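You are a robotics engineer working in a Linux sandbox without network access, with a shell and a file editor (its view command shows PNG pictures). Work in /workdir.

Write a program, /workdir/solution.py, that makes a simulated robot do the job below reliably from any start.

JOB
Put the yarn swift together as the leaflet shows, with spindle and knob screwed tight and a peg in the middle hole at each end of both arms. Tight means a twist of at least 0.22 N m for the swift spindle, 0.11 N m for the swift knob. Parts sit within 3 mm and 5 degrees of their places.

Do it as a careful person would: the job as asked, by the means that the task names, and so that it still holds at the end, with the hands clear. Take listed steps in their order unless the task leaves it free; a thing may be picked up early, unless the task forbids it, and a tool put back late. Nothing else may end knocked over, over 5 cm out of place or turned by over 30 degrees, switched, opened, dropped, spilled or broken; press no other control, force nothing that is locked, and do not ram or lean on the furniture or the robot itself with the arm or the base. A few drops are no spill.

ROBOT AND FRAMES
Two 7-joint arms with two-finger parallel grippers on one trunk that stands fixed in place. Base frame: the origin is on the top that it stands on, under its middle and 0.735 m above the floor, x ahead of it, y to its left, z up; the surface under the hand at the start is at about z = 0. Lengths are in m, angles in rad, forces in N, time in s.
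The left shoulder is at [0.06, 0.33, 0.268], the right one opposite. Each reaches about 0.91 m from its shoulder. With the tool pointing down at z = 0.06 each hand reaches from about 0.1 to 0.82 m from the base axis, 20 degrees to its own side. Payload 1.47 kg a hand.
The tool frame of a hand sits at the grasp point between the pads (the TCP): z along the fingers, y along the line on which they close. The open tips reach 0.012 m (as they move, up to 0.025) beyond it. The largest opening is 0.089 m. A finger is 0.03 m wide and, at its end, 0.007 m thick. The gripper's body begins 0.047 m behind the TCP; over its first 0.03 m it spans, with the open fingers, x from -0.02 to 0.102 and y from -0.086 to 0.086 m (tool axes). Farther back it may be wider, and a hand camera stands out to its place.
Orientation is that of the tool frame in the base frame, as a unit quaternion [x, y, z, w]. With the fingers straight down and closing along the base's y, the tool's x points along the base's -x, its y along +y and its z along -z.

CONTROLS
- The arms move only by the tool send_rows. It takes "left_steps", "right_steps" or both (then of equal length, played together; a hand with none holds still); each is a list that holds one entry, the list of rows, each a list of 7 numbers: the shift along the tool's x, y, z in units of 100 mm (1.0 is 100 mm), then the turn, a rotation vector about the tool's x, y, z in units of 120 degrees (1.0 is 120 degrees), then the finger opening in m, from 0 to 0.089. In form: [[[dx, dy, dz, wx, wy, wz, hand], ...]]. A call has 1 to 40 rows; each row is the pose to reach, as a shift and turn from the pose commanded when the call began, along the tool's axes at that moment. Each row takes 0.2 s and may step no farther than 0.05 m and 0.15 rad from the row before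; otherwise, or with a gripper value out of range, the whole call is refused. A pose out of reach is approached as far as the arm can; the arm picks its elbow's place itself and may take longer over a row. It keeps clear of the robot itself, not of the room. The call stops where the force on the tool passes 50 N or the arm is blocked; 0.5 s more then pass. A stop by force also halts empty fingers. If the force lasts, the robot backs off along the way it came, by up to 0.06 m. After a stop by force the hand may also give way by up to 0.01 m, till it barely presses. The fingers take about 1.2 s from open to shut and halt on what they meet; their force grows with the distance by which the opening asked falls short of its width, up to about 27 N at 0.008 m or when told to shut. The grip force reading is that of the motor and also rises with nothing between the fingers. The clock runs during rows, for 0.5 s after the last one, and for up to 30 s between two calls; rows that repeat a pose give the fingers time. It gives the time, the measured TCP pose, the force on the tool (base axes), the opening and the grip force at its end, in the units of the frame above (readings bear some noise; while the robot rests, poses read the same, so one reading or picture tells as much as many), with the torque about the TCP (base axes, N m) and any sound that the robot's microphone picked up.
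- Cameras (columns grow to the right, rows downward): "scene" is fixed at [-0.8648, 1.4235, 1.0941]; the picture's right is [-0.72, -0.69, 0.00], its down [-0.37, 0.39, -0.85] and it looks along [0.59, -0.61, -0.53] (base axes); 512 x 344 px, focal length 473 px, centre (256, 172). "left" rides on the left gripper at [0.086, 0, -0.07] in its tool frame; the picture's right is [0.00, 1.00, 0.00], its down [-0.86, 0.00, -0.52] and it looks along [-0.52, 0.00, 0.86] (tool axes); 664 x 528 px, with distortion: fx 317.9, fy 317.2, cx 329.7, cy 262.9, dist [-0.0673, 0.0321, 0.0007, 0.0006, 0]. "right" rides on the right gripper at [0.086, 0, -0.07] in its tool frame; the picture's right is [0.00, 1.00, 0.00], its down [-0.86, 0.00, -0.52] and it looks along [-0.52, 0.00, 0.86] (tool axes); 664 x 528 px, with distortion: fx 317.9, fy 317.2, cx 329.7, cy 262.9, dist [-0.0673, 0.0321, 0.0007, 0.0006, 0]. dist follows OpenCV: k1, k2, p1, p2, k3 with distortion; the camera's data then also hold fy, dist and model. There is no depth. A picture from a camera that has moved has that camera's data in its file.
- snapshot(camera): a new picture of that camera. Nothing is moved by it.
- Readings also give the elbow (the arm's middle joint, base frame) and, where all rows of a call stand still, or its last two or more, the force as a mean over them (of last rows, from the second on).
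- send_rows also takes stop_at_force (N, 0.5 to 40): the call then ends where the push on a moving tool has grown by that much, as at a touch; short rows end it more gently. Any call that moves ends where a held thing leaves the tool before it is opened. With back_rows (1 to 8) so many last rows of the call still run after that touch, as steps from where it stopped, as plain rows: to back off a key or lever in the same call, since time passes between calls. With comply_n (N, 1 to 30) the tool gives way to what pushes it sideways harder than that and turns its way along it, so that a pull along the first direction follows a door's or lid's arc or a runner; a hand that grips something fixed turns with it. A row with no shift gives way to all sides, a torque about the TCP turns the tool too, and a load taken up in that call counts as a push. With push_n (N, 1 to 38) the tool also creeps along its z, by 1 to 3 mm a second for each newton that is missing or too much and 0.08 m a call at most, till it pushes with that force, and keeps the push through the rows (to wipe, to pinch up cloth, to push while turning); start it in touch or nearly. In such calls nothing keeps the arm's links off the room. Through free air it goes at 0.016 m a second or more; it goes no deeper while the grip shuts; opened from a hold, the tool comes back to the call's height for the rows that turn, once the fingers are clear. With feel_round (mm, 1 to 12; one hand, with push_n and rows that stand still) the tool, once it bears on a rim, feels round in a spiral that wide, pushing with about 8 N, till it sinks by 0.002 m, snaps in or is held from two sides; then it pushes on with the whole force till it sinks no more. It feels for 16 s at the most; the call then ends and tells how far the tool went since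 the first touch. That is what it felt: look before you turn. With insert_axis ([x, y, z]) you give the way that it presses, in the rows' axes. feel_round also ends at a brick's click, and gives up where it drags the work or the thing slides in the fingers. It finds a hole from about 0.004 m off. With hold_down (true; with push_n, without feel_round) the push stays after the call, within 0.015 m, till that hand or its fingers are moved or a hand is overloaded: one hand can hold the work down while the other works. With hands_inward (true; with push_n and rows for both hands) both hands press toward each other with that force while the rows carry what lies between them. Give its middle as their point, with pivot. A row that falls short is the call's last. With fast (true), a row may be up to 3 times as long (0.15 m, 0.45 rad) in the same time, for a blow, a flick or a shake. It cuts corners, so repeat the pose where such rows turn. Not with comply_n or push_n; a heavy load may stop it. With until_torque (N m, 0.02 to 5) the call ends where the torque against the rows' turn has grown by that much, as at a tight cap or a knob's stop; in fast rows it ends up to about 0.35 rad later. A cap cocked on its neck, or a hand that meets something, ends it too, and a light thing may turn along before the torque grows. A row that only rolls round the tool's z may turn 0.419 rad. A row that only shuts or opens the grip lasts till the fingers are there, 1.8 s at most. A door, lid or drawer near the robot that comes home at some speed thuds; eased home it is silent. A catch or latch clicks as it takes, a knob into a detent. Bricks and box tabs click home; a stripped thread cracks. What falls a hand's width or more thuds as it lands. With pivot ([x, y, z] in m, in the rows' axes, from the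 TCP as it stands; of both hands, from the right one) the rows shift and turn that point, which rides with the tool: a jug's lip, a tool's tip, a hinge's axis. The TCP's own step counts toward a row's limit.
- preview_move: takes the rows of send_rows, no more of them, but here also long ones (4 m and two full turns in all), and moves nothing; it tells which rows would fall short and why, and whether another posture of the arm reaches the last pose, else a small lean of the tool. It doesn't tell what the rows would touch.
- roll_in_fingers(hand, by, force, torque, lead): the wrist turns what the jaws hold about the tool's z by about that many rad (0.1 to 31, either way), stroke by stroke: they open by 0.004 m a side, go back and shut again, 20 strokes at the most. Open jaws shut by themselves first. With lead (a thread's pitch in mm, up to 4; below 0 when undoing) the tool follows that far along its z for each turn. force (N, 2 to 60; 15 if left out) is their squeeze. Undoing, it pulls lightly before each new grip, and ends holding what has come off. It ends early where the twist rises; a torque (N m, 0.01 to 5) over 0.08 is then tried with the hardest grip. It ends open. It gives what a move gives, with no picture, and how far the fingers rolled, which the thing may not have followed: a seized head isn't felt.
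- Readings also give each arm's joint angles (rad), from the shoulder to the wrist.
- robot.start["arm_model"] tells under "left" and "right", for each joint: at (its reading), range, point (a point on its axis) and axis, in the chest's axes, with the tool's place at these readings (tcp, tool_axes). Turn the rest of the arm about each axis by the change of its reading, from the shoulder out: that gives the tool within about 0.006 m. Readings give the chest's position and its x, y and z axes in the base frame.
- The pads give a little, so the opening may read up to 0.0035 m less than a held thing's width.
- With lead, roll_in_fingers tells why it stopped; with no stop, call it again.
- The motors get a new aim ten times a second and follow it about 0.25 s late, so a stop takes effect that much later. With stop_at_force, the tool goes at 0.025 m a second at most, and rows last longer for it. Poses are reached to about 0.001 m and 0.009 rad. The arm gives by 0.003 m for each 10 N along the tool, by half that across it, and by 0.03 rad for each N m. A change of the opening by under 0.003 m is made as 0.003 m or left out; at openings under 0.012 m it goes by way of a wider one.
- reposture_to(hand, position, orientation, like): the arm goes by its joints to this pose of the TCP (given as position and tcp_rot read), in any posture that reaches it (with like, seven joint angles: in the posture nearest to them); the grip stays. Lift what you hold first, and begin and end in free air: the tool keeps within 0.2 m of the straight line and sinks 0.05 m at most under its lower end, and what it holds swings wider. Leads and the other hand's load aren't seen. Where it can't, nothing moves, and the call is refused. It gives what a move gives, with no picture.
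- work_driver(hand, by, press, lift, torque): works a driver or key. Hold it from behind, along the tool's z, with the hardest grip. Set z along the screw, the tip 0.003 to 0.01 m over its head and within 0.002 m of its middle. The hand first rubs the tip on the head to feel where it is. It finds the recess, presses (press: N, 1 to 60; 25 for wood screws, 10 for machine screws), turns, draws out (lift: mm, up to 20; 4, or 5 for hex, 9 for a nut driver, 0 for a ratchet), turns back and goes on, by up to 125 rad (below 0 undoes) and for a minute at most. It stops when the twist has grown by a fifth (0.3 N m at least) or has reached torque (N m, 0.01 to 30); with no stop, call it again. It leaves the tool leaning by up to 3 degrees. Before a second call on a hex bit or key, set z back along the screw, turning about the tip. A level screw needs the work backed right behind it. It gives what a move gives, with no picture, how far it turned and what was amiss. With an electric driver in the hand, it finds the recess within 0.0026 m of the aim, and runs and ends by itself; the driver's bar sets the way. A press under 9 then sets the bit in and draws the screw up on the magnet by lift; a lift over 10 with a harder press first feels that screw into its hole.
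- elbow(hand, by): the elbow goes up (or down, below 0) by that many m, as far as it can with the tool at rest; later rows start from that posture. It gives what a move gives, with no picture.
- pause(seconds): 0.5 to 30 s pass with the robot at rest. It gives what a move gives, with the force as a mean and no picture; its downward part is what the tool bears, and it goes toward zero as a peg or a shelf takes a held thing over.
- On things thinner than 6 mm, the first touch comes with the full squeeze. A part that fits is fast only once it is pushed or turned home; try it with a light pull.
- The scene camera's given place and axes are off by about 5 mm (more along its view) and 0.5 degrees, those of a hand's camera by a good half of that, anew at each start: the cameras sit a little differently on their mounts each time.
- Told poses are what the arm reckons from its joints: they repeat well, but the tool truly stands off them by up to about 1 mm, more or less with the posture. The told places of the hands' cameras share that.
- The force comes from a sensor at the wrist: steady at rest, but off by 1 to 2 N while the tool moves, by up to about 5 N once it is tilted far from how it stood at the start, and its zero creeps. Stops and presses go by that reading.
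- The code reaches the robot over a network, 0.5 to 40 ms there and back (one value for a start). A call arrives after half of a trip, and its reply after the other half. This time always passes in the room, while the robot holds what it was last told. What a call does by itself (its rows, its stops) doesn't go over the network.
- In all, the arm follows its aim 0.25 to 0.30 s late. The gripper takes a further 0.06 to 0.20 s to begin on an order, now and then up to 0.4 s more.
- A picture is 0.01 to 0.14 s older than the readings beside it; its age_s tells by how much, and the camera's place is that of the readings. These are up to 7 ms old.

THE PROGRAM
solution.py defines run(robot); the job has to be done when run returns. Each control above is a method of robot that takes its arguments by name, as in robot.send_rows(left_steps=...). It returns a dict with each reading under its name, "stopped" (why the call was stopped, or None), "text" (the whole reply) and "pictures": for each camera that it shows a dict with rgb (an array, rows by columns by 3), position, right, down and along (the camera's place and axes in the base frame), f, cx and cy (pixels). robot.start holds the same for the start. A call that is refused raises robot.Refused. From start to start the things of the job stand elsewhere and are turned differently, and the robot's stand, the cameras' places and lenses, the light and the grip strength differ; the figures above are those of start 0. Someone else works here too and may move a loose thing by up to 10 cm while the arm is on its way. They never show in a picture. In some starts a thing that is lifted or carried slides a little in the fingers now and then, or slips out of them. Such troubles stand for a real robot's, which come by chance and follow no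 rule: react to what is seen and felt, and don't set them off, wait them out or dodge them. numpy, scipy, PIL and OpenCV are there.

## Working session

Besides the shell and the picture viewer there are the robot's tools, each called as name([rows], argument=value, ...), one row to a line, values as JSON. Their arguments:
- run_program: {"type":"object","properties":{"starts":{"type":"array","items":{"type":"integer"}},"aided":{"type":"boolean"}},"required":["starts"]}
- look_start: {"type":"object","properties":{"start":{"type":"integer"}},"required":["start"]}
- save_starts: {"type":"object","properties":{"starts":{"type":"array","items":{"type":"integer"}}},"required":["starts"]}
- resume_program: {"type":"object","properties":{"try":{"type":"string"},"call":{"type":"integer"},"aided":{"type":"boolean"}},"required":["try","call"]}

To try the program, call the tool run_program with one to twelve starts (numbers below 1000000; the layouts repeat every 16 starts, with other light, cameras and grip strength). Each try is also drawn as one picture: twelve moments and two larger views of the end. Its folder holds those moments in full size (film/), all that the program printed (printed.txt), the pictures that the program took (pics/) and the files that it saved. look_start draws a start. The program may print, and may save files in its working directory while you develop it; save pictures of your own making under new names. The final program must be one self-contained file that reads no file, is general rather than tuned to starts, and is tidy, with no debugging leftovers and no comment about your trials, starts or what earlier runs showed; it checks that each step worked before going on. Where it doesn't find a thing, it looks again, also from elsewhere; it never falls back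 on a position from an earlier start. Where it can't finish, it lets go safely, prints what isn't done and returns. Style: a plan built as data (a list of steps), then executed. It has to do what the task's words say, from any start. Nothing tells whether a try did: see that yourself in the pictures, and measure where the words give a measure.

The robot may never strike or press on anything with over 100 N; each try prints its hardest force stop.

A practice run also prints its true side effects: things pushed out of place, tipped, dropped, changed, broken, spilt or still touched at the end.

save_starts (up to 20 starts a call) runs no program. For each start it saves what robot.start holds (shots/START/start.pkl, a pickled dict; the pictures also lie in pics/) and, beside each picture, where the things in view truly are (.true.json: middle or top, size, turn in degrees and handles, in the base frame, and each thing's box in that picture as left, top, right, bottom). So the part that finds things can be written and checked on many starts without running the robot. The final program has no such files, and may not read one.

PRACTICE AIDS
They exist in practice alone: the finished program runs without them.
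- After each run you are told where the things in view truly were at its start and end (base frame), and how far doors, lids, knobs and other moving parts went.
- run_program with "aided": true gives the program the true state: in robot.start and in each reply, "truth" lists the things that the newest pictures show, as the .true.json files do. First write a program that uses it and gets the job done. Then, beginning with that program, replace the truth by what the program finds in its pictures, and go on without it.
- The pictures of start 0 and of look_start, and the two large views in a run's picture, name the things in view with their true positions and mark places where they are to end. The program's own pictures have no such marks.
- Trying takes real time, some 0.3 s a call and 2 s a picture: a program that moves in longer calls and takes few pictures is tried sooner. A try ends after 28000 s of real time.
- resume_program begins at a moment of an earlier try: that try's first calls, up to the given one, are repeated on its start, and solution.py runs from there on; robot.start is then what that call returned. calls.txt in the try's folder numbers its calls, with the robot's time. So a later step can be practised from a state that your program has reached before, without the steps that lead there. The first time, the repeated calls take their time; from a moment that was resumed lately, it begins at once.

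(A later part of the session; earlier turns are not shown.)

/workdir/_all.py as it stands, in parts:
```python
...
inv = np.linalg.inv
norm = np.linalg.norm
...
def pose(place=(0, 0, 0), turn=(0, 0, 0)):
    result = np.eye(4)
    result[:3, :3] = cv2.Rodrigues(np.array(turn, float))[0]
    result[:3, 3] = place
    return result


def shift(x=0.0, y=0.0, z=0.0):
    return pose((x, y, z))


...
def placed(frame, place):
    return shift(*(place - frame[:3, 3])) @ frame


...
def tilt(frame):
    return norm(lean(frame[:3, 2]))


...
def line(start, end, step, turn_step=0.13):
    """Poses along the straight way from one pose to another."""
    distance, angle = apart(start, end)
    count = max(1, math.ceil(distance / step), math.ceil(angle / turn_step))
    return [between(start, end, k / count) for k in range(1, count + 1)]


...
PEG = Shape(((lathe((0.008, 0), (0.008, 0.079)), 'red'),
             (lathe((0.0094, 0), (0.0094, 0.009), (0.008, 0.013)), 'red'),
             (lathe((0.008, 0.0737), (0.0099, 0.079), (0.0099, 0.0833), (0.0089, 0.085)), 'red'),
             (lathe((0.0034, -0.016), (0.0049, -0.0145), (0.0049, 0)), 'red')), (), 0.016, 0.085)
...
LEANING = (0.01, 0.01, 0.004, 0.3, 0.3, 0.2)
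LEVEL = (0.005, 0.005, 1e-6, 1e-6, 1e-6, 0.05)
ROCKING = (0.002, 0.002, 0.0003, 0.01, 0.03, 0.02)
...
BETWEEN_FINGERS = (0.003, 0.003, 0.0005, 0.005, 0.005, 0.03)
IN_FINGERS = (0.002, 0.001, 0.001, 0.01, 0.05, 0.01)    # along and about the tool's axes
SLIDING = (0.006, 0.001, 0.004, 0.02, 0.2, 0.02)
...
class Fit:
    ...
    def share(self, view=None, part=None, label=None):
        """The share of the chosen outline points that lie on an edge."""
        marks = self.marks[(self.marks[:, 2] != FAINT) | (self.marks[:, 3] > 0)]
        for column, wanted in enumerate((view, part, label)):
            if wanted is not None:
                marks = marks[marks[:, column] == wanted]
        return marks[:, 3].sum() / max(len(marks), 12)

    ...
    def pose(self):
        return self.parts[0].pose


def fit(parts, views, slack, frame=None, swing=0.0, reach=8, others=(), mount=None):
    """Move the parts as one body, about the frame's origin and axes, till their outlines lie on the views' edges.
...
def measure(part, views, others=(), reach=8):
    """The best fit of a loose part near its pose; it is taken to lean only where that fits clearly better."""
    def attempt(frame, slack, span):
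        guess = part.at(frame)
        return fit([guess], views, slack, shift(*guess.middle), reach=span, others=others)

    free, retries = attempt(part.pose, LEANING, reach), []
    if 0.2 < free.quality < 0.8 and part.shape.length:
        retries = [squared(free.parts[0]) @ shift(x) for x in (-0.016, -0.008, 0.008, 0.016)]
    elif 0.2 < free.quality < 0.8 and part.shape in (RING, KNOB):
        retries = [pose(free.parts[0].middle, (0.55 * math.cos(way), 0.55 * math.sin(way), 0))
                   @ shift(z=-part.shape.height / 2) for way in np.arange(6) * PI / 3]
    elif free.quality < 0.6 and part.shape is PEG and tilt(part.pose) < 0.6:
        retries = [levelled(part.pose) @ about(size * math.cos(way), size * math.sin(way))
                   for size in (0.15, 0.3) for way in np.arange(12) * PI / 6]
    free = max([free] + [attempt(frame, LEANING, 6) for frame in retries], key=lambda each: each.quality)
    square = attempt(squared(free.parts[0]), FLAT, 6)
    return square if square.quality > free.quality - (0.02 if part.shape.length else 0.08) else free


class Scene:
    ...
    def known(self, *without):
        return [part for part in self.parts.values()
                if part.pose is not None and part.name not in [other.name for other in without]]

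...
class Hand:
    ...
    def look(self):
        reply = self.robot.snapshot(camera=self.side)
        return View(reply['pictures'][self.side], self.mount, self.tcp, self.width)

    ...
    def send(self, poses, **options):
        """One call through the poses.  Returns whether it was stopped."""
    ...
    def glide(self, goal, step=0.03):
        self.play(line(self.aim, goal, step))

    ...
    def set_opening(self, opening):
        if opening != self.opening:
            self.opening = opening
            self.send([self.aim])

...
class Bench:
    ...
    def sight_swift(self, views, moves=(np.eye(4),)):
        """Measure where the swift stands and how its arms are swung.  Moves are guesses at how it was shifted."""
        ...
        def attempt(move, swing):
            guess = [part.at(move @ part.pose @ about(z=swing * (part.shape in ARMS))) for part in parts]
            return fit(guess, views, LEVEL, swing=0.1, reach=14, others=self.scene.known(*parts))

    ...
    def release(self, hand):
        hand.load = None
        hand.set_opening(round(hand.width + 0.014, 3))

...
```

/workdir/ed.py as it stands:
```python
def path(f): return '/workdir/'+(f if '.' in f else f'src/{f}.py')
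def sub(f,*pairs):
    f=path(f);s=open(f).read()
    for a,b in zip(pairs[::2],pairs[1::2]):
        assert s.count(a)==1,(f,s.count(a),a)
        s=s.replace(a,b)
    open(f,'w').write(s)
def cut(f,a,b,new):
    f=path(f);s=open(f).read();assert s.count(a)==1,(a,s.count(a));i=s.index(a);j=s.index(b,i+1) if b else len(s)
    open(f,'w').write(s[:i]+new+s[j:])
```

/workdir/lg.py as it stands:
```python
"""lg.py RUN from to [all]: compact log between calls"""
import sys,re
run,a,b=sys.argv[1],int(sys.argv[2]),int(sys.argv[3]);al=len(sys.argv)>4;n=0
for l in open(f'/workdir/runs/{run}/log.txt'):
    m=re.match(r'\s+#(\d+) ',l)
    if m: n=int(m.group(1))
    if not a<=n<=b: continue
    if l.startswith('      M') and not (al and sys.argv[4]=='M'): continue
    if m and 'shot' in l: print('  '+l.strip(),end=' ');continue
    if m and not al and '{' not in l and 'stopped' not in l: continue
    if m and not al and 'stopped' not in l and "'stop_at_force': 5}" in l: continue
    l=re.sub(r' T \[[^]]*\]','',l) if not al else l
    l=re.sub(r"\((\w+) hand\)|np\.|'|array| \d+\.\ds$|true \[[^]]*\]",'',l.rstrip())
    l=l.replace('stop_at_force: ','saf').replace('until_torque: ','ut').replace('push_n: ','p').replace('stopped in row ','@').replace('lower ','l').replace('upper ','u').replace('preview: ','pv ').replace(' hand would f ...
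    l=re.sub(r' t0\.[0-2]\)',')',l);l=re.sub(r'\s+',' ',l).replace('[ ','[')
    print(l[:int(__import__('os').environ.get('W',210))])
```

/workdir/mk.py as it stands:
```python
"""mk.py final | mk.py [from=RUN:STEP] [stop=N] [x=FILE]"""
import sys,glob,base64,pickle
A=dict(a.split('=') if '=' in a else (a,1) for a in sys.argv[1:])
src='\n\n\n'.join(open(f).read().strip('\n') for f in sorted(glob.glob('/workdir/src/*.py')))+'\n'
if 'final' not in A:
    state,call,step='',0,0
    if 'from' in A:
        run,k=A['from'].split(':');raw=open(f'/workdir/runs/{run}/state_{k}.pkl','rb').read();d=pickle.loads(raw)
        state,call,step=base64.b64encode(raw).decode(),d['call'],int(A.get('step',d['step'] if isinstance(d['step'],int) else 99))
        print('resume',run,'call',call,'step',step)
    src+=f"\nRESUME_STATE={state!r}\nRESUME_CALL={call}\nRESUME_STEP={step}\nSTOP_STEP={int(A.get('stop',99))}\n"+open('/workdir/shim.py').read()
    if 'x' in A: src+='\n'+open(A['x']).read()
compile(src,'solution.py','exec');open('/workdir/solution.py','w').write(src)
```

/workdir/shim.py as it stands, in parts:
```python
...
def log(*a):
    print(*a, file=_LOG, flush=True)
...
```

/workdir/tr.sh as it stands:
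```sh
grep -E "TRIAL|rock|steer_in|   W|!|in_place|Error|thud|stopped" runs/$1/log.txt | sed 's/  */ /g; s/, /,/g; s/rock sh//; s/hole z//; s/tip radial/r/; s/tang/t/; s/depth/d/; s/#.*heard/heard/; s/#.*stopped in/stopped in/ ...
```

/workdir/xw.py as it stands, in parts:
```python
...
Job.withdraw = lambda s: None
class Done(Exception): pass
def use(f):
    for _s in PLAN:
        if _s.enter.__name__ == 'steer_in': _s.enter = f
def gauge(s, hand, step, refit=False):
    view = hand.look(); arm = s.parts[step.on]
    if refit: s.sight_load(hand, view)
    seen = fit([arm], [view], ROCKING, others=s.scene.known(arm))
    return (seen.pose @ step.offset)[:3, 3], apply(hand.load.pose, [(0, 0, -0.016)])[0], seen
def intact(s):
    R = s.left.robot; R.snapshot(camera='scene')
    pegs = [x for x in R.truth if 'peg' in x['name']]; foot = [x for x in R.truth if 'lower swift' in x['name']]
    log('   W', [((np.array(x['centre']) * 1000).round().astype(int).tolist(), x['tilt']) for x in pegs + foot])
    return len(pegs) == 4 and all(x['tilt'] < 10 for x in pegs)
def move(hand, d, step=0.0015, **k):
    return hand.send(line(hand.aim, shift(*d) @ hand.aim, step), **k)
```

```bash
cd /workdir; sh tr.sh 024_start19
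```

```text
 0.82  81.48 r -0.42 t -0.35 d -4.04;
TRIAL flat 3; 0.77  80.34 r 14.35 t -0.42 d 1.72; 0.79  81.46 r 14.57 t -0.55 d -1.85; W [([483,-44,115],0),([179,-55,135],0),([333,95,115],0),([345,-194,115],0),([339,-50,20],0)];
TRIAL flat 5; 0.77  78.59 r 14.13 t -0.53 d 1.70; 0.81  81.35 r 14.77 t -0.64 d -2.27; W [([483,-44,115],0),([179,-55,135],0),([333,95,115],0),([345,-194,115],0),([339,-50,20],0)];
TRIAL flat 5; 0.77  78.54 r 14.66 t -0.65 d 1.83; 0.80  81.35 r 13.88 t -0.26 d -2.28; W [([483,-44,115],0),([180,-55,135],0),([333,95,115],0),([345,-194,115],0),([339,-50,20],0)];
TRIAL flat 5; 0.77  78.15 r 13.86 t -0.43 d 1.82; 0.79  81.53 r 13.88 t -0.64 d -2.18; W [([483,-44,115],0),([179,-55,135],0),([333,95,115],0),([345,-194,115],0),([339,-50,20],0)];
TRIAL flat 7; 0.78  76.76 r 14.22 t -1.03 d 1.39; 0.82  81.54 r 14.37 t -0.62 d -1.67; W [([483,-44,115],0),([179,-55,135],0),([333,95,115],0),([345,-194,115],0),([339,-50,20],0)];
TRIAL flat 7; 0.80  76.66 r 14.20 t -1.24 d 1.77; 0.82  81.47 r 14.63 t -1.19 d -1.94; W [([483,-43,115],0),([179,-55,135],0),([333,95,115],0),([345,-194,115],0),([339,-50,20],0)];
TRIAL flat 9; 0.78  75.20 r 14.59 t -0.90 d 1.96; 0.77  81.48 r 14.71 t -1.00 d -1.33; W [([484,-43,115],0),([179,-55,135],0),([333,95,115],0),([345,-194,115],0),([339,-50,20],0)];
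TRIAL flat 9; 0.80  74.80 r 14.88 t -1.20 d 1.71; 0.79  81.52 r 14.59 t -1.60 d -1.39; W [([484,-43,115],0),([179,-55,135],0),([333,95,115],0),([345,-194,115],0),([339,-50,20],0)];
TRIAL chamfer 0.9 3; 0.79  81.50 r 14.58 t -1.48 d -1.26; 0.80  80.93 r 0.64 t 0.46 d 3.36; W [([484,-43,115],0),([193,-56,136],0),([333,95,115],0),([345,-194,115],0),([339,-50,20],0)];
TRIAL chamfer 0.9 5; 0.79  81.57 r 0.88 t 0.25 d -2.02; 0.75  78.32 r 0.90 t -0.20 d 3.51; W [([483,-44,115],0),([193,-56,136],0),([333,95,115],0),([345,-194,115],0),([339,-50,20],0)];
TRIAL chamfer -0.9 3; 0.79  81.35 r 0.68 t 0.39 d -2.13; 0.78  79.99 r -0.80 t -0.22 d 3.02; W [([484,-44,115],0),([194,-55,135],0),([333,95,115],0),([345,-194,115],0),([339,-50,20],0)];
TRIAL chamfer -0.9 5; 0.82  81.37 r -0.84 t -0.11 d -1.68; 0.83  78.46 r -0.98 t 0.52 d 3.14; W [([484,-44,115],0),([194,-55,136],0),([333,95,115],0),([345,-194,115],0),([339,-50,20],0)];
TRIAL chamfer 0.9 5; 0.79  81.54 r -0.44 t 0.57 d -2.41; 0.83  81.50 r 0.40 t 0.60 d 6.65; W [([484,-45,115],0),([193,-55,135],0),([333,95,115],0),([345,-194,115],0),([339,-50,20],0)];
TRIAL chamfer -0.9 5; 0.81  81.31 r 0.26 t 0.51 d -1.69; 0.78  78.29 r -0.72 t -0.35 d 3.11; W [([484,-45,115],0),([195,-54,136],0),([333,95,115],0),([345,-194,115],0),([339,-50,20],0)]; File "solution.py",line 1813,in steer_in;
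```

```bash
cd /workdir && W=170 python lg.py 024_start19 455 478 all;  grep -h "sight_load" runs/024_start19/log.txt | cut -c1-140; grep -h "close_on\|sight_load" runs/022_start19/log.txt | cut -c1-200;  grep -h "#45[68] " runs/022_start19/log.txt | cut -c1-100
```

```text
 #455 986s send r n3 [341.1 -358.3 159.4] w37.6 F [-0.6 0.4 0.5] T [-0.05 -0.08 0. ]
 #456 989s send r n13 {saf5} [341.1 -357.9 108. ] w37.6 F [-0.5 0.2 0.5] T [-0.03 -0.05 -0.01]
  #457 shot 1 right  #458 990s send r n1 [341.2 -358. 108.2] w19.6 F [-0.3 0.3 0.5] T [-0.04 -0.03 0. ]
 close_on (peg 4, sh1.00, (340.3 -358.2 25.7 y-3.0), err [0.3 -0.2 -1.8] y-90 t0, grip, (-1.3 0.0 82.4 y2.7 t179.8))
 #459 992s send r n6 [341.1 -357.8 127.9] w19.6 F [-0.3 0. 0. ] T [0. -0.03 -0.01]
 first_in_reach to the place of the peg 4: R [0.31, 1.12, 0.16, -2.61, 0.0, -0.0] c0.19 
 #461 997s send r n22 [193.6 -54.1 210.5] w19.6 F [-0.2 -0.1 0.3] T [0.02 -0.03 -0.01]
 #462 998s send r n1 [194.9 -53.5 209.5] w19.6 F [-0.5 0.3 0.3] T [-0.05 -0.07 -0.01]
  #463 shot 2 right  sight_load (sh0.84 q0.84, grip, (-1.4 0.7 82.6 y2.7 t179.6), err [0.6 -0.7 -1.6] y5 t1)
 sight_swift (sh0.77, [(lfoot, 0.38, (338.6 -49.2 9.0 y91.0)), (larm, 0.82, (338.6 -49.2 63.4 y92.2)), (uarm, 0.86, (338.6 -49.2 63.4 y2.1))], err [-0.4 0.8 -0. ] y-89 t0
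 #464 1002s send r n5 [193.9 -53.3 184.2] w19.6 F [-0.3 0. 0.5] T [0.01 -0.02 0. ]
  #465 shot 3 right  sight_load (sh0.88 q0.88, grip, (-1.6 0.5 82.7 y2.7 t179.7), err [0.1 -0.6 -1. ] y5 t0)
 rock sh0.82 hole z 81.48 tip radial -0.42 tang -0.35 depth -4.04
 #466 1004s send r n10 [178.8 -54.2 181.9] w19.6 F [0. -0.1 0.2] T [0.02 0.03 -0.01]
TRIAL flat 3
 #467 1006s send r n4 {saf2.5} [179.3 -53.9 177.2] w19.6 F [-0.1 0. 0.7] T [-0.01 -0.02 0. ]
  #468 shot 4 right  rock sh0.77 hole z 80.34 tip radial 14.35 tang -0.42 depth 1.72
 #469 1008s send r n4 [179.2 -54.3 182. ] w19.6 F [-0.3 0.1 0.3] T [-0.03 -0.03 -0.01]
  #470 shot 5 right  rock sh0.79 hole z 81.46 tip radial 14.57 tang -0.55 depth -1.85
 W [([483, -44, 115], 0), ([179, -55, 135], 0), ([333, 95, 115], 0), ([345, -194, 115], 0), ([339, -50, 20], 0)]
TRIAL flat 5
 #472 1009s send r n5 {saf2.5} [179.3 -53.9 175.3] w19.6 F [-0.1 0.2 0.4] T [-0.02 -0.02 0. ]
  #473 shot 6 right  rock sh0.77 hole z 78.59 tip radial 14.13 tang -0.53 depth 1.70
 #474 1011s send r n5 [178.9 -54. 182.3] w19.6 F [-0.3 -0.1 0.4] T [0.02 -0.03 -0.01]
  #475 shot 7 right  rock sh0.81 hole z 81.35 tip radial 14.77 tang -0.64 depth -2.27
 W [([483, -44, 115], 0), ([179, -55, 135], 0), ([333, 95, 115], 0), ([345, -194, 115], 0), ([339, -50, 20], 0)]
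TRIAL flat 5
 #477 1013s send r n5 {saf2.5} [179.1 -53.8 175.1] w19.6 F [-0.2 0.2 0.4] T [-0.03 -0.03 -0.01]
  #478 shot 8 right  rock sh0.77 hole z 78.54 tip radial 14.66 tang -0.65 depth 1.83
    sight_load ('sh0.84 q0.84', 'grip', '(-1.4 0.7 82.6 y2.7 t179.6)', 'err [ 0.6 -0.7 -1.6] true [0.195, -0.054, 0.163] y5 t1') 0.3s
    sight_load ('sh0.88 q0.88', 'grip', '(-1.6 0.5 82.7 y2.7 t179.7)', 'err [ 0.1 -0.6 -1. ] true [0.194, -0.054, 0.137] y5 t0') 0.2s
    sight_load ('sh0.88 q0.88', 'grip', '(-1.7 0.6 82.8 y2.7 t179.6)', 'err [ 0.3 -0.4 -1.7] true [0.179, -0.055, 0.135] y5 t0') 0.3s
    sight_load ('sh0.84 q0.84', 'grip', '(-1.5 0.3 82.8 y2.7 t179.5)', 'err [-0.2 -0.4 -1.9] true [0.193, -0.056, 0.136] y5 t0') 0.2s
    sight_load ('sh0.85 q0.85', 'grip', '(-1.5 0.7 82.9 y2.7 t179.4)', 'err [ 0.  -0.2 -2. ] true [0.193, -0.056, 0.136] y5 t0') 0.2s
    sight_load ('sh0.83 q0.83', 'grip', '(-1.8 0.8 83.0 y2.6 t179.5)', 'err [ 0.7 -0.6 -1.5] true [0.194, -0.055, 0.135] y5 t0') 0.2s
    sight_load ('sh0.83 q0.83', 'grip', '(-1.9 0.5 82.9 y2.7 t179.5)', 'err [ 0.4 -1.1 -1.6] true [0.194, -0.055, 0.136] y5 t0') 0.2s
    sight_load ('sh0.85 q0.85', 'grip', '(-1.6 0.6 83.0 y2.7 t179.4)', 'err [ 0.5 -0.4 -1.5] true [0.193, -0.055, 0.135] y5 t0') 0.2s
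    close_on ('peg 4', 'sh0.91', '(341.8 -358.3 26.9 y-1.5 t0.0)', 'err [ 1.8 -0.3 -0.3] true [0.34, -0.358, 0.062] y-90 t0', 'grip', '(0.3 0.0 82.1 y1.5 t179.8)') 0.1s
    sight_load ('sh0.82 q0.82', 'grip', '(-0.6 0.2 82.1 y1.5 t179.2)', 'err [0.6 0.6 0.5] true [0.194, -0.055, 0.162] y4 t0') 0.1s
      #456 989s send r n13 {'stop_at_force': 5} [ 341.2 -358.   109. ] w37.6 F [-0.5  0.1  0.6] T [-
      #458 990s send r n1  [ 341.2 -358.1  109. ] w19.6 F [-0.4  0.3  0.2] T [-0.06 -0.04  0.  ] 
```

```bash
cd /workdir && python - <<'E'
from ed import *
sub('b_see',"LEVEL = (","STANDING = (0.01, 0.01, 0.0003, 0.3, 0.3, 0.2)\nLEVEL = (","IN_FINGERS = (0.002, 0.001, 0.001,","IN_FINGERS = (0.002, 0.001, 0.0005,")
sub('c_find',"""    free, retries = attempt(part.pose, LEANING, reach), []
""","""    in_hole = part.shape is PEG and tilt(part.pose) < 0.6
    leaning = STANDING if in_hole else LEANING
    free, retries = attempt(part.pose, leaning, reach), []
""","elif free.quality < 0.6 and part.shape is PEG and tilt(part.pose) < 0.6:","elif free.quality < 0.6 and in_hole:","[attempt(frame, LEANING, 6) for frame in retries]","[attempt(frame, leaning, 6) for frame in retries]")
E
cat xw.py > x25.py; cat >> x25.py <<'E'
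def steer_in(s, hand, step, free):
    hole, tip, seen = gauge(s, hand, step, True); level = hole[2]
    out = hole - s.parts['lower foot'].pose[:3, 3]; out[2] = 0; out /= norm(out)
    for k, dip in enumerate((1, 1, 1.5, 1.5, 2, 2, 2, 2, 2.5, 2.5, 3, 3, 3, 3, 4, 4, 4, 4, 5, 5)):
        log('TRIAL snap', dip); off = 0.001 * (-1) ** k
        move(hand, (hole - tip + off * out + (0, 0, 0.001))); top = hand.aim
        move(hand, (0, 0, -0.0023 - dip / 1000), stop_at_force=2.5)
        for j in range(3):
            hole, tip, seen = gauge(s, hand, step)
            if level - hole[2] < 0.0004 or seen.share() < 0.4: break
            move(hand, (hole - tip) * (1, 1, 0))
        hand.send(line(hand.aim, shift(z=top[2, 3] + 0.001 - hand.aim[2, 3]) @ hand.aim, 0.0015))
        hole, tip, seen = gauge(s, hand, step, True)
        if (seen.share() < 0.7 or k % 4 == 3) and not intact(s): raise Done
    raise Done
use(steer_in)
E
sed -i 's/^class Done(Exception): pass/Done = Setback/' xw.py x25.py
python mk.py from=020_start19:15 step=17 stop=18 x=x25.py
```

```text
resume 020_start19 call 449 step 17
```

resume_program(try="020_start19", call=449, aided=true)

```text
start 19: the program ran to its end; ended at 1090 s after 126 calls; force stops 0; side effects: swift peg1 is still touched; picture: runs/025_start19/film.png
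truly, at the start (base frame, m): upper swift foot middle [0.298, 0.387, 0.018], turned -85.0 degrees; bearing ring middle [0.199, 0.237, 0.013], turned -158.0 degrees; bearing ring middle [0.185, 0.288, 0.011], turned -176.0 degrees; swift arm middle [0.455, 0.195, 0.018], turned -90.0 degrees; swift arm middle [0.455, -0.295, 0.018], turned -90.0 degrees; swift peg middle [0.34, -0.31, 0.062], turned -90.0 degrees; swift peg middle [0.34, -0.358, 0.062], turned -90.0 degrees; swift peg middle [0.34, -0.406, 0.062], turned -90.0 degrees; swift peg middle [0.34, -0.454, 0.062], turned -90.0 degrees; swift spindle middle [0.28, 0.114, 0.026], turned -1.0 degrees; swift knob middle [0.26, -0.351, 0.021], turned 46.0 degrees; yarn swift leaflet middle [0.61, -0.085, 0.133], turned -88.0 degrees; lower swift foot middle [0.34, -0.05, 0.02], turned -90.0 degrees; green work board middle [0.34, -0.05, 0.014], turned -90.0 degrees
truly, at the end (base frame, m): upper swift foot middle [0.333, -0.054, 0.02], turned 1.0 degrees; bearing ring middle [0.333, -0.054, 0.085], turned 167.0 degrees; swift arm middle [0.333, -0.054, 0.072], turned -111.0 degrees; swift arm middle [0.333, -0.054, 0.072], turned 158.0 degrees; swift peg middle [0.502, -0.04, 0.01], turned -174.0 degrees; swift peg middle [0.196, -0.063, 0.136], turned 1.0 degrees; swift peg middle [0.386, 0.082, 0.115], turned -10.0 degrees; swift peg middle [0.532, -0.452, 0.012], turned 119.0 degrees; swift spindle middle [0.333, -0.054, 0.057], turned -100.0 degrees; swift knob middle [0.333, -0.054, 0.102], turned 136.0 degrees; lower swift foot middle [0.333, -0.054, 0.02], turned -89.0 degrees; green work board middle [0.34, -0.05, 0.014], turned -90.0 degrees; yarn swift leaflet middle [0.61, -0.085, 0.133],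 turned -88.0 degrees
put peg 4: 
Not done: put peg 4
calls 575 shots 49 sim 1089 cpu 22
```

```bash
cd /workdir; sh tr.sh 025_start19; grep -h "close_on\|locate" runs/025_start19/log.txt | cut -c1-200
```

```text
 0.85  81.25 r -1.54 t -0.18 d -4.65;
TRIAL snap 1; 0.79  80.80 r 0.54 t 0.19 d 2.60; 0.79  80.61 r 0.88 t 0.14 d 2.01; 0.78  81.97 r 0.18 t 0.13 d 3.38; 0.82  81.52 r 0.07 t 0.28 d -1.53;
TRIAL snap 1; 0.76  80.95 r -0.63 t -0.20 d 2.01; 0.78  81.48 r -0.74 t -0.23 d -2.12;
TRIAL snap 1.5; 0.79  81.10 r 0.52 t 0.24 d 2.41; 0.84  81.32 r 0.74 t 0.02 d -1.90;
TRIAL snap 1.5; 0.77  80.73 r -0.59 t -0.44 d 2.52; 0.80  80.78 r -0.57 t -0.41 d 2.46; 0.79  82.31 r 0.45 t 0.20 d 4.09; 0.86  81.41 r -0.11 t 0.40 d -1.99; W [([483,-45,115],0),([193,-55,134],0),([332,95,115],0),([345,-194,115],0),([339,-50,20],0)];
TRIAL snap 2; 0.77  80.57 r 1.07 t -0.48 d 1.97; 0.79  82.67 r 0.56 t -0.32 d 4.28; 0.81  81.70 r 0.13 t 0.42 d -1.22;
TRIAL snap 2; 0.80  81.02 r -0.95 t -0.03 d 2.01; 0.82  81.40 r -1.02 t -0.19 d -2.31;
TRIAL snap 2; 0.83  80.88 r 0.73 t -0.52 d 2.27; 0.80  81.82 r 1.19 t -0.26 d -1.70;
TRIAL snap 2; 0.79  81.51 r -0.74 t -0.38 d 2.38; 0.80  81.44 r -0.79 t -0.29 d -2.35; W [([483,-44,115],0),([194,-55,135],0),([332,95,115],0),([345,-194,115],0),([339,-50,20],0)];
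TRIAL snap 2.5; 0.82  80.50 r 0.41 t -0.14 d 2.71; 0.81  80.55 r 0.34 t -0.07 d 2.66; 0.82  86.78 r 0.12 t 0.46 d 9.20; 0.84  81.58 r 0.14 t 0.69 d -2.11;
TRIAL snap 2.5; 0.80  79.88 r -0.60 t 0.31 d 2.30; 0.82  85.47 r 0.03 t -0.17 d 7.69; 0.79  88.69 r 0.06 t -0.06 d 5.24;
TRIAL snap 3; 0.85  81.57 r -0.08 t -0.18 d -2.98; 0.85  81.39 r 0.75 t 0.28 d -8.55;
TRIAL snap 3; 0.79  80.51 r -1.08 t -0.22 d 2.38; 0.77  81.99 r -0.49 t 0.33 d 3.85; 0.79  81.27 r -0.32 t 0.64 d -2.43; W [([484,-45,115],0),([194,-55,135],0),([332,95,115],0),([345,-194,115],0),([339,-50,20],0)];
TRIAL snap 3; 0.81  79.72 r 1.23 t -0.72 d 2.10; 0.75  87.07 r -0.20 t -0.36 d 9.37; 0.83  81.23 r 0.26 t 0.15 d -2.53;
TRIAL snap 3; 0.82  78.87 r -0.88 t -0.49 d 2.23; 0.81  79.47 r -0.66 t 0.04 d 2.62; 0.82  86.72 r 0.09 t 0.04 d 9.98; 0.80  90.19 r -0.04 t 0.08 d 6.99;
TRIAL snap 4; 0.84  81.55 r 0.75 t -0.08 d -3.15; 0.87  81.32 r -0.01 t -0.17 d -10.79;
TRIAL snap 4; 0.74  77.56 r 1.80 t -6.60 d 0.95; 0.04  82.18 r -1.81 t 7.55 d 6.67; 0.03  81.82 r -1.15 t 9.96 d -1.53; W [([502,-40,10],90),([196,-63,136],2),([386,82,115],0),([532,-452,12],92),([333,-54,20],0)]; !! ;    locate ('peg 4', 'q0.88', '(341.5 -358.3 27.0 y1.1 t0.0)', 'err [ 1.5 -0.3 -0.5] true [0.34, -0.358, 0.062] y-90 t0') 0.3s
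    close_on ('peg 4', 'sh0.98', '(341.0 -358.3 26.5 y0.8 t0.1)', 'err [ 1.  -0.3 -1. ] true [0.34, -0.358, 0.062] y-90 t0', 'grip', '(0.1 0.0 83.0 y-0.8 t179.7)') 0.2s
```

```bash
cd /workdir && cat xw.py > x26.py; cat >> x26.py <<'E'
def steer_in(s, hand, step, free):
    hole, tip, seen = gauge(s, hand, step, True); peg, grip = hand.load, hand.grip
    out = hole - s.parts['lower foot'].pose[:3, 3]; out[2] = 0; out /= norm(out); side = np.cross((0, 0, 1), out)
    OFFS = [(0, 0), (0.5, 0), (-0.5, 0), (0, 0.6), (0, -0.6), (0.9, 0), (-0.9, 0), (0.4, 0.4), (-0.4, -0.4), (0.3, 0), (-0.3, 0), (0, 1.2), (0, -1.2), (0.7, 0.7), (-0.7, 0.7), (1.3, 0), (-1.3, 0), (0, 0), (0.5, -0.5), (-0.6, 0)]
    for k, (a, b) in enumerate(OFFS):
        log('TRIAL drop', a, b)
        move(hand, hole - tip + (a * out + b * side) / 1000 - (0, 0, 0.0008))
        hole, tip, seen = gauge(s, hand, step)
        s.release(hand); hand.send([hand.aim] * 2)
        view = hand.look(); T = [x for x in hand.robot.truth if 'peg' in x['name']]; x = min(T, key=lambda x: norm(x['centre'] - tip))
        seen = fit([s.parts[step.on]], [view], LEVEL, others=s.scene.known(s.parts[step.on])); hole = (seen.pose @ step.offset)[:3, 3]
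        log('   W peg', x['centre'], x['tilt'], 'arm sh%.2f' % seen.share(), (hole * 1000).round(1))
        if abs(x['centre'][2] - 0.115) > 0.002 or seen.share() < 0.6: intact(s); break
        hand.glide(placed(hand.aim, hole + (0, 0, 0.083)), 0.004); hand.set_opening(0.0)
        hand.load, hand.grip = peg, inv(hand.tcp) @ placed(hand.tcp @ grip, np.r_[hand.tcp[:2, 3], 0.0812])
        move(hand, (0, 0, 0.020), 0.002)
        s.sight_swift([hand.look()]) if k % 5 == 4 else 0
        hole, tip, seen = gauge(s, hand, step, True)
        if (seen.share() < 0.7 or k % 5 == 4) and not intact(s): break
    raise Done
use(steer_in)
E
python mk.py from=020_start19:15 step=17 stop=18 x=x26.py
```

```text
resume 020_start19 call 449 step 17
```

resume_program(try="020_start19", call=449, aided=true)

```text
start 19: the program ran to its end; ended at 1005 s after 22 calls; force stops 0; side effects: none; picture: runs/026_start19/film.png
truly, at the start (base frame, m): upper swift foot middle [0.298, 0.387, 0.018], turned -85.0 degrees; bearing ring middle [0.199, 0.237, 0.013], turned -158.0 degrees; bearing ring middle [0.185, 0.288, 0.011], turned -176.0 degrees; swift arm middle [0.455, 0.195, 0.018], turned -90.0 degrees; swift arm middle [0.455, -0.295, 0.018], turned -90.0 degrees; swift peg middle [0.34, -0.31, 0.062], turned -90.0 degrees; swift peg middle [0.34, -0.358, 0.062], turned -90.0 degrees; swift peg middle [0.34, -0.406, 0.062], turned -90.0 degrees; swift peg middle [0.34, -0.454, 0.062], turned -90.0 degrees; swift spindle middle [0.28, 0.114, 0.026], turned -1.0 degrees; swift knob middle [0.26, -0.351, 0.021], turned 46.0 degrees; yarn swift leaflet middle [0.61, -0.085, 0.133], turned -88.0 degrees; lower swift foot middle [0.34, -0.05,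 0.02], turned -90.0 degrees; green work board middle [0.34, -0.05, 0.014], turned -90.0 degrees
truly, at the end (base frame, m): upper swift foot middle [0.337, -0.046, 0.02], turned 1.0 degrees; bearing ring middle [0.337, -0.047, 0.085], turned -141.0 degrees; swift arm middle [0.338, -0.047, 0.072], turned -44.0 degrees; swift arm middle [0.337, -0.046, 0.072], turned -134.0 degrees; swift peg middle [0.112, -0.118, 0.01], turned 175.0 degrees; swift peg middle [0.278, 0.004, 0.027], turned 70.0 degrees; swift peg middle [0.418, -0.171, 0.019], turned -136.0 degrees; swift spindle middle [0.337, -0.047, 0.057], turned -101.0 degrees; swift knob middle [0.337, -0.047, 0.102], turned 135.0 degrees; lower swift foot middle [0.337, -0.047, 0.02], turned -90.0 degrees; green work board middle [0.34, -0.05, 0.014], turned -90.0 degrees; yarn swift leaflet middle [0.61, -0.085, 0.133], turned -88.0 degrees
put peg 4: 
Not done: put peg 4
calls 471 shots 6 sim 1005 cpu 5
```

```bash
cd /workdir; sh tr.sh 026_start19
```

```text
 0.82  81.23 r -0.32 t -0.77 d -3.54;
TRIAL drop 0 0; 0.83  81.60 r -0.25 t -0.03 d 0.62; W peg [0.146,-0.121,0.01] 90 arm sh0.26 [193.2 -54.8 81.4]; W [([113,-118,10],90),([278,4,27],74),([418,-171,19],90),([337,-47,20],0)]; !! ;
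```

```bash
cd /workdir && ls && wc -l src/* && cat src/a_geom.py
```

```text
_all.py
build.py
dev.py
e1.py
e2.py
e3.py
e4.py
e5.py
e6.py
e7.py
e8.py
ed.py
lg.py
lib0.py
lib1.py
mk.py
mock.py
mont.py
o1.txt
o2.txt
parts1.py
pics
pv.py
pv2.py
runs
sh.py
shim.py
shots
solution.py
src
src_017
src_020
st.py
start0
t1.py
t10.py
t11.py
t12.py
t13.py
t14.py
t15.py
t16.py
t17.py
t18.py
t19.py
t2.py
t20.py
t21.py
t22.py
t23.py
t24.py
t25.py
t26.py
t27.py
t28.py
t29.py
t3.py
t4.py
t5.py
t6.py
t7.py
t8.py
t9.py
tab.py
tr.sh
vis1.py
x1.py
x18.py
x19.py
x21.py
x22.py
x23.py
x24.py
x25.py
x26.py
xw.py
  222 src/a_geom.py
  266 src/b_see.py
  189 src/c_find.py
  218 src/d_hand.py
  342 src/e_work.py
  373 src/f_job.py
 1610 total
"""Put the yarn swift together.

The hand cameras find the parts and measure them by fitting their known outlines to the pictures.
Grasps and paths are checked against a height map of what was seen, and every fit is made by feel.
PLAN, at the end of the file, lists the steps; run() carries them out.  Units: m, rad, N, N m.
"""
import contextlib
import functools
import itertools
import math
from dataclasses import dataclass, replace

import cv2
import numpy as np
from scipy.spatial.transform import Rotation

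PI = math.pi
inv = np.linalg.inv
norm = np.linalg.norm


class Setback(Exception):
    """Something did not go as meant; the message tells what was seen or felt."""


# ---------------------------------------------------------------- poses (4 x 4 matrices)

def pose(place=(0, 0, 0), turn=(0, 0, 0)):
    result = np.eye(4)
    result[:3, :3] = cv2.Rodrigues(np.array(turn, float))[0]
    result[:3, 3] = place
    return result


def shift(x=0.0, y=0.0, z=0.0):
    return pose((x, y, z))


def about(x=0.0, y=0.0, z=0.0):
    return pose(turn=(x, y, z))


def apply(frame, points):
    """Points given in a frame, or in each of a stack of frames, as seen from outside."""
    return np.asarray(points) @ np.swapaxes(frame[..., :3, :3], -1, -2) + frame[..., None, :3, 3]


def placed(frame, place):
    return shift(*(place - frame[:3, 3])) @ frame


def turn_of(frame):
    return Rotation.from_matrix(frame[:3, :3]).as_rotvec()


def apart(a, b):
    """Distance and angle between two poses."""
    return norm(a[:3, 3] - b[:3, 3]), norm(turn_of(inv(a) @ b))


def close(a, b):
    distance, angle = apart(a, b)
    return distance < 0.012 and angle < 0.12


def wrap(angle, period=2 * PI):
    return (angle + period / 2) % period - period / 2


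def heading(vector):
    return math.atan2(vector[1], vector[0])


def lean(axis):
    """The shortest turn that takes the vertical to this axis."""
    pivot = np.array([-axis[1], axis[0], 0.0])
    size = norm(pivot)
    return pivot / size * math.atan2(size, axis[2]) if size > 1e-9 else np.array([PI * (axis[2] < 0), 0, 0])


def tilt(frame):
    return norm(lean(frame[:3, 2]))


def levelled(frame, share=1.0):
    """The frame with that share of its tilt taken out."""
    return placed(pose(turn=-share * lean(frame[:3, 2])) @ frame, frame[:3, 3])


DOWN = about(y=PI)


def tool(yaw, pitch=0.0):
    """The tool pointing down; a negative pitch leans the wrist toward the camera's side."""
    return about(z=yaw) @ about(y=pitch) @ DOWN


def between(start, end, share):
    return shift(*share * (end - start)[:3, 3]) @ start @ about(*share * turn_of(inv(start) @ end))


def line(start, end, step, turn_step=0.13):
    """Poses along the straight way from one pose to another."""
    distance, angle = apart(start, end)
    count = max(1, math.ceil(distance / step), math.ceil(angle / turn_step))
    return [between(start, end, k / count) for k in range(1, count + 1)]


# ---------------------------------------------------------------- the parts

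# A paint is two colour directions; going into a thing, the colour grows along one of them.
PAINTS = {
    'red': ((1.0, -1.2, 0.0), (1.0, -1.2, 0.0)),
    'pale': ((0.4, 0.9, -0.6), (0.4, 0.9, -0.6)),
    'white': ((0.0, 0.1, 0.9), (-0.8, 0.0, 0.8)),
    'steel': ((0.0, 0.2, 0.6), (-0.8, 0.0, 0.6)),
    'green': ((-0.9, 0.4, 0.0), (-0.9, 0.4, 0.0)),
    'bore': ((-0.4, -0.4, -0.2), (-0.4, -0.4, -0.2)),
    'crease': ((0.4, 0.3, 0.1), (-0.4, -0.3, -0.1)),
}


def box(xs, ys, zs):
    return np.array(list(itertools.product(xs, ys, zs)), float)


def surface(sides, spacing):
    """Points all over the faces of a box."""
    points = box(*(np.linspace(*side, math.ceil(abs(side[1] - side[0]) / spacing) + 1) for side in sides))
    return points[((points == points.min(0)) | (points == points.max(0))).any(1)]


def circle(radius, z, x=0.0, count=36):
    angles = np.arange(count) * 2 * PI / count
    return np.column_stack([x + radius * np.cos(angles), radius * np.sin(angles), np.full(count, z)])


def lathe(*profile):
    return np.vstack([circle(radius, z) for radius, z in profile])


@dataclass(frozen=True, eq=False)
class Shape:
    """A part, upright as in the finished swift, with its origin in the middle of the face it sits on."""
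    solids: tuple           # convex pieces: (corners, paint)
    bores: tuple = ()       # holes seen from above: (x, z, radius), the middle one first
    width: float = 0.0      # between the fingers
    height: float = 0.0     # of the piece that is gripped
    length: float = 0.0     # of a bar, along x; 0 for a round part
    notch_up: bool = False

    @property
    def corners(self):
        return np.vstack([corners for corners, _ in self.solids])

    def skin(self):
        """Points all over the part."""
        pieces = []
        for corners, _ in self.solids:
            points = surface(np.column_stack([corners.min(0), corners.max(0)]), 0.012)
            if not self.length:
                points[:, :2] /= (norm(points[:, :2], axis=1, keepdims=True) / corners[:, 0].max()).clip(1)
            pieces.append(points)
        return np.vstack(pieces)


def bar(length, width, height, paint, notch_up, bore, peg_holes=()):
    sides, gap = (-width / 2, width / 2), width / 2 + 0.0004
    whole, notched = ((0, height / 2), (height / 2, height))[::1 if notch_up else -1]
    solids = [box((end * gap, end * length / 2), sides, notched) for end in (-1, 1)]
    solids.append(box((-length / 2, length / 2), sides, whole))
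    bores = [(0.0, height / 2 if notch_up else height, bore)]
    bores += [(end * x, height, 0.00515) for end in (-1, 1) for x in peg_holes]
    return Shape(tuple((solid, paint) for solid in solids), tuple(bores), width, height, length, notch_up)


PEG_HOLES = (0.109, 0.145, 0.181)
LOWER_FOOT = bar(0.24, 0.032, 0.022, 'red', True, 0.0035)
UPPER_FOOT = bar(0.24, 0.032, 0.022, 'red', False, 0.0043)
LOWER_ARM = bar(0.4, 0.028, 0.018, 'pale', True, 0.0043, PEG_HOLES)
UPPER_ARM = bar(0.4, 0.028, 0.018, 'pale', False, 0.0043, PEG_HOLES)
ARMS = (LOWER_ARM, UPPER_ARM)
RING = Shape(((lathe((0.0144, 0), (0.015, 0.0006), (0.015, 0.0074), (0.0144, 0.008)), 'white'),),
             ((0.0, 0.007, 0.0043),), 0.03, 0.008)
KNOB = Shape(((lathe((0.014, 0), (0.016, 0.002), (0.016, 0.022), (0.014, 0.024)), 'red'),), (), 0.032, 0.024)
SPINDLE = Shape(((lathe((0.0157, 0), (0.017, 0.0013), (0.017, 0.0231), (0.0157, 0.0244)), 'red'),
                 (lathe((0.0022, -0.0165), (0.0032, -0.0155), (0.0032, 0)), 'steel'),
                 (lathe((0.0034, 0.0244), (0.0034, 0.068), (0.0024, 0.069)), 'steel')), (), 0.034, 0.0244)
PEG = Shape(((lathe((0.008, 0), (0.008, 0.079)), 'red'),
             (lathe((0.0094, 0), (0.0094, 0.009), (0.008, 0.013)), 'red'),
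             (lathe((0.008, 0.0737), (0.0099, 0.079), (0.0099, 0.0833), (0.0089, 0.085)), 'red'),
             (lathe((0.0034, -0.016), (0.0049, -0.0145), (0.0049, 0)), 'red')), (), 0.016, 0.085)
BOARD_TOP, RACK_TOP, LEAFLET_TOP = 0.009, 0.027, 0.275
BOARD = Shape(((box((-0.46, 0.46), (-0.15, 0.15), (0, BOARD_TOP)), 'green'),), (), 0.3, BOARD_TOP, 0.92)
RACK = Shape(((box((-0.09, 0.09), (-0.016, 0.016), (0, 0.018)), 'pale'),), (), 0.032, 0.018, 0.18)
BLOCK = Shape(((box((-0.018, 0.018), (-0.018, 0.018), (0, 0.018)), 'pale'),), ((0.0, 0.018, 0.0045),),
              0.036, 0.018, 0.036)


@dataclass(eq=False)
class Part:
    name: str
    shape: Shape
    pose: np.ndarray = None     # None while it is not known
    base: 'Part' = None         # what it is mounted on; None while it is loose
    astray: bool = False        # whether pose is only where it was lost

    @property
    def middle(self):
        return apply(self.pose, [(0, 0, self.shape.height / 2)])[0]

    def at(self, frame):
        return replace(self, pose=frame)

    def skin(self):
        return apply(self.pose, self.shape.skin)

    def gap(self, points, axes=3):
        """How far the nearest of the points lies from the box round the part; with 2 axes, as seen from above."""
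        local, corners = apply(inv(self.pose), points), self.shape.corners
        return norm((local - local.clip(corners.min(0), corners.max(0)))[:, :axes], axis=1).min()
```

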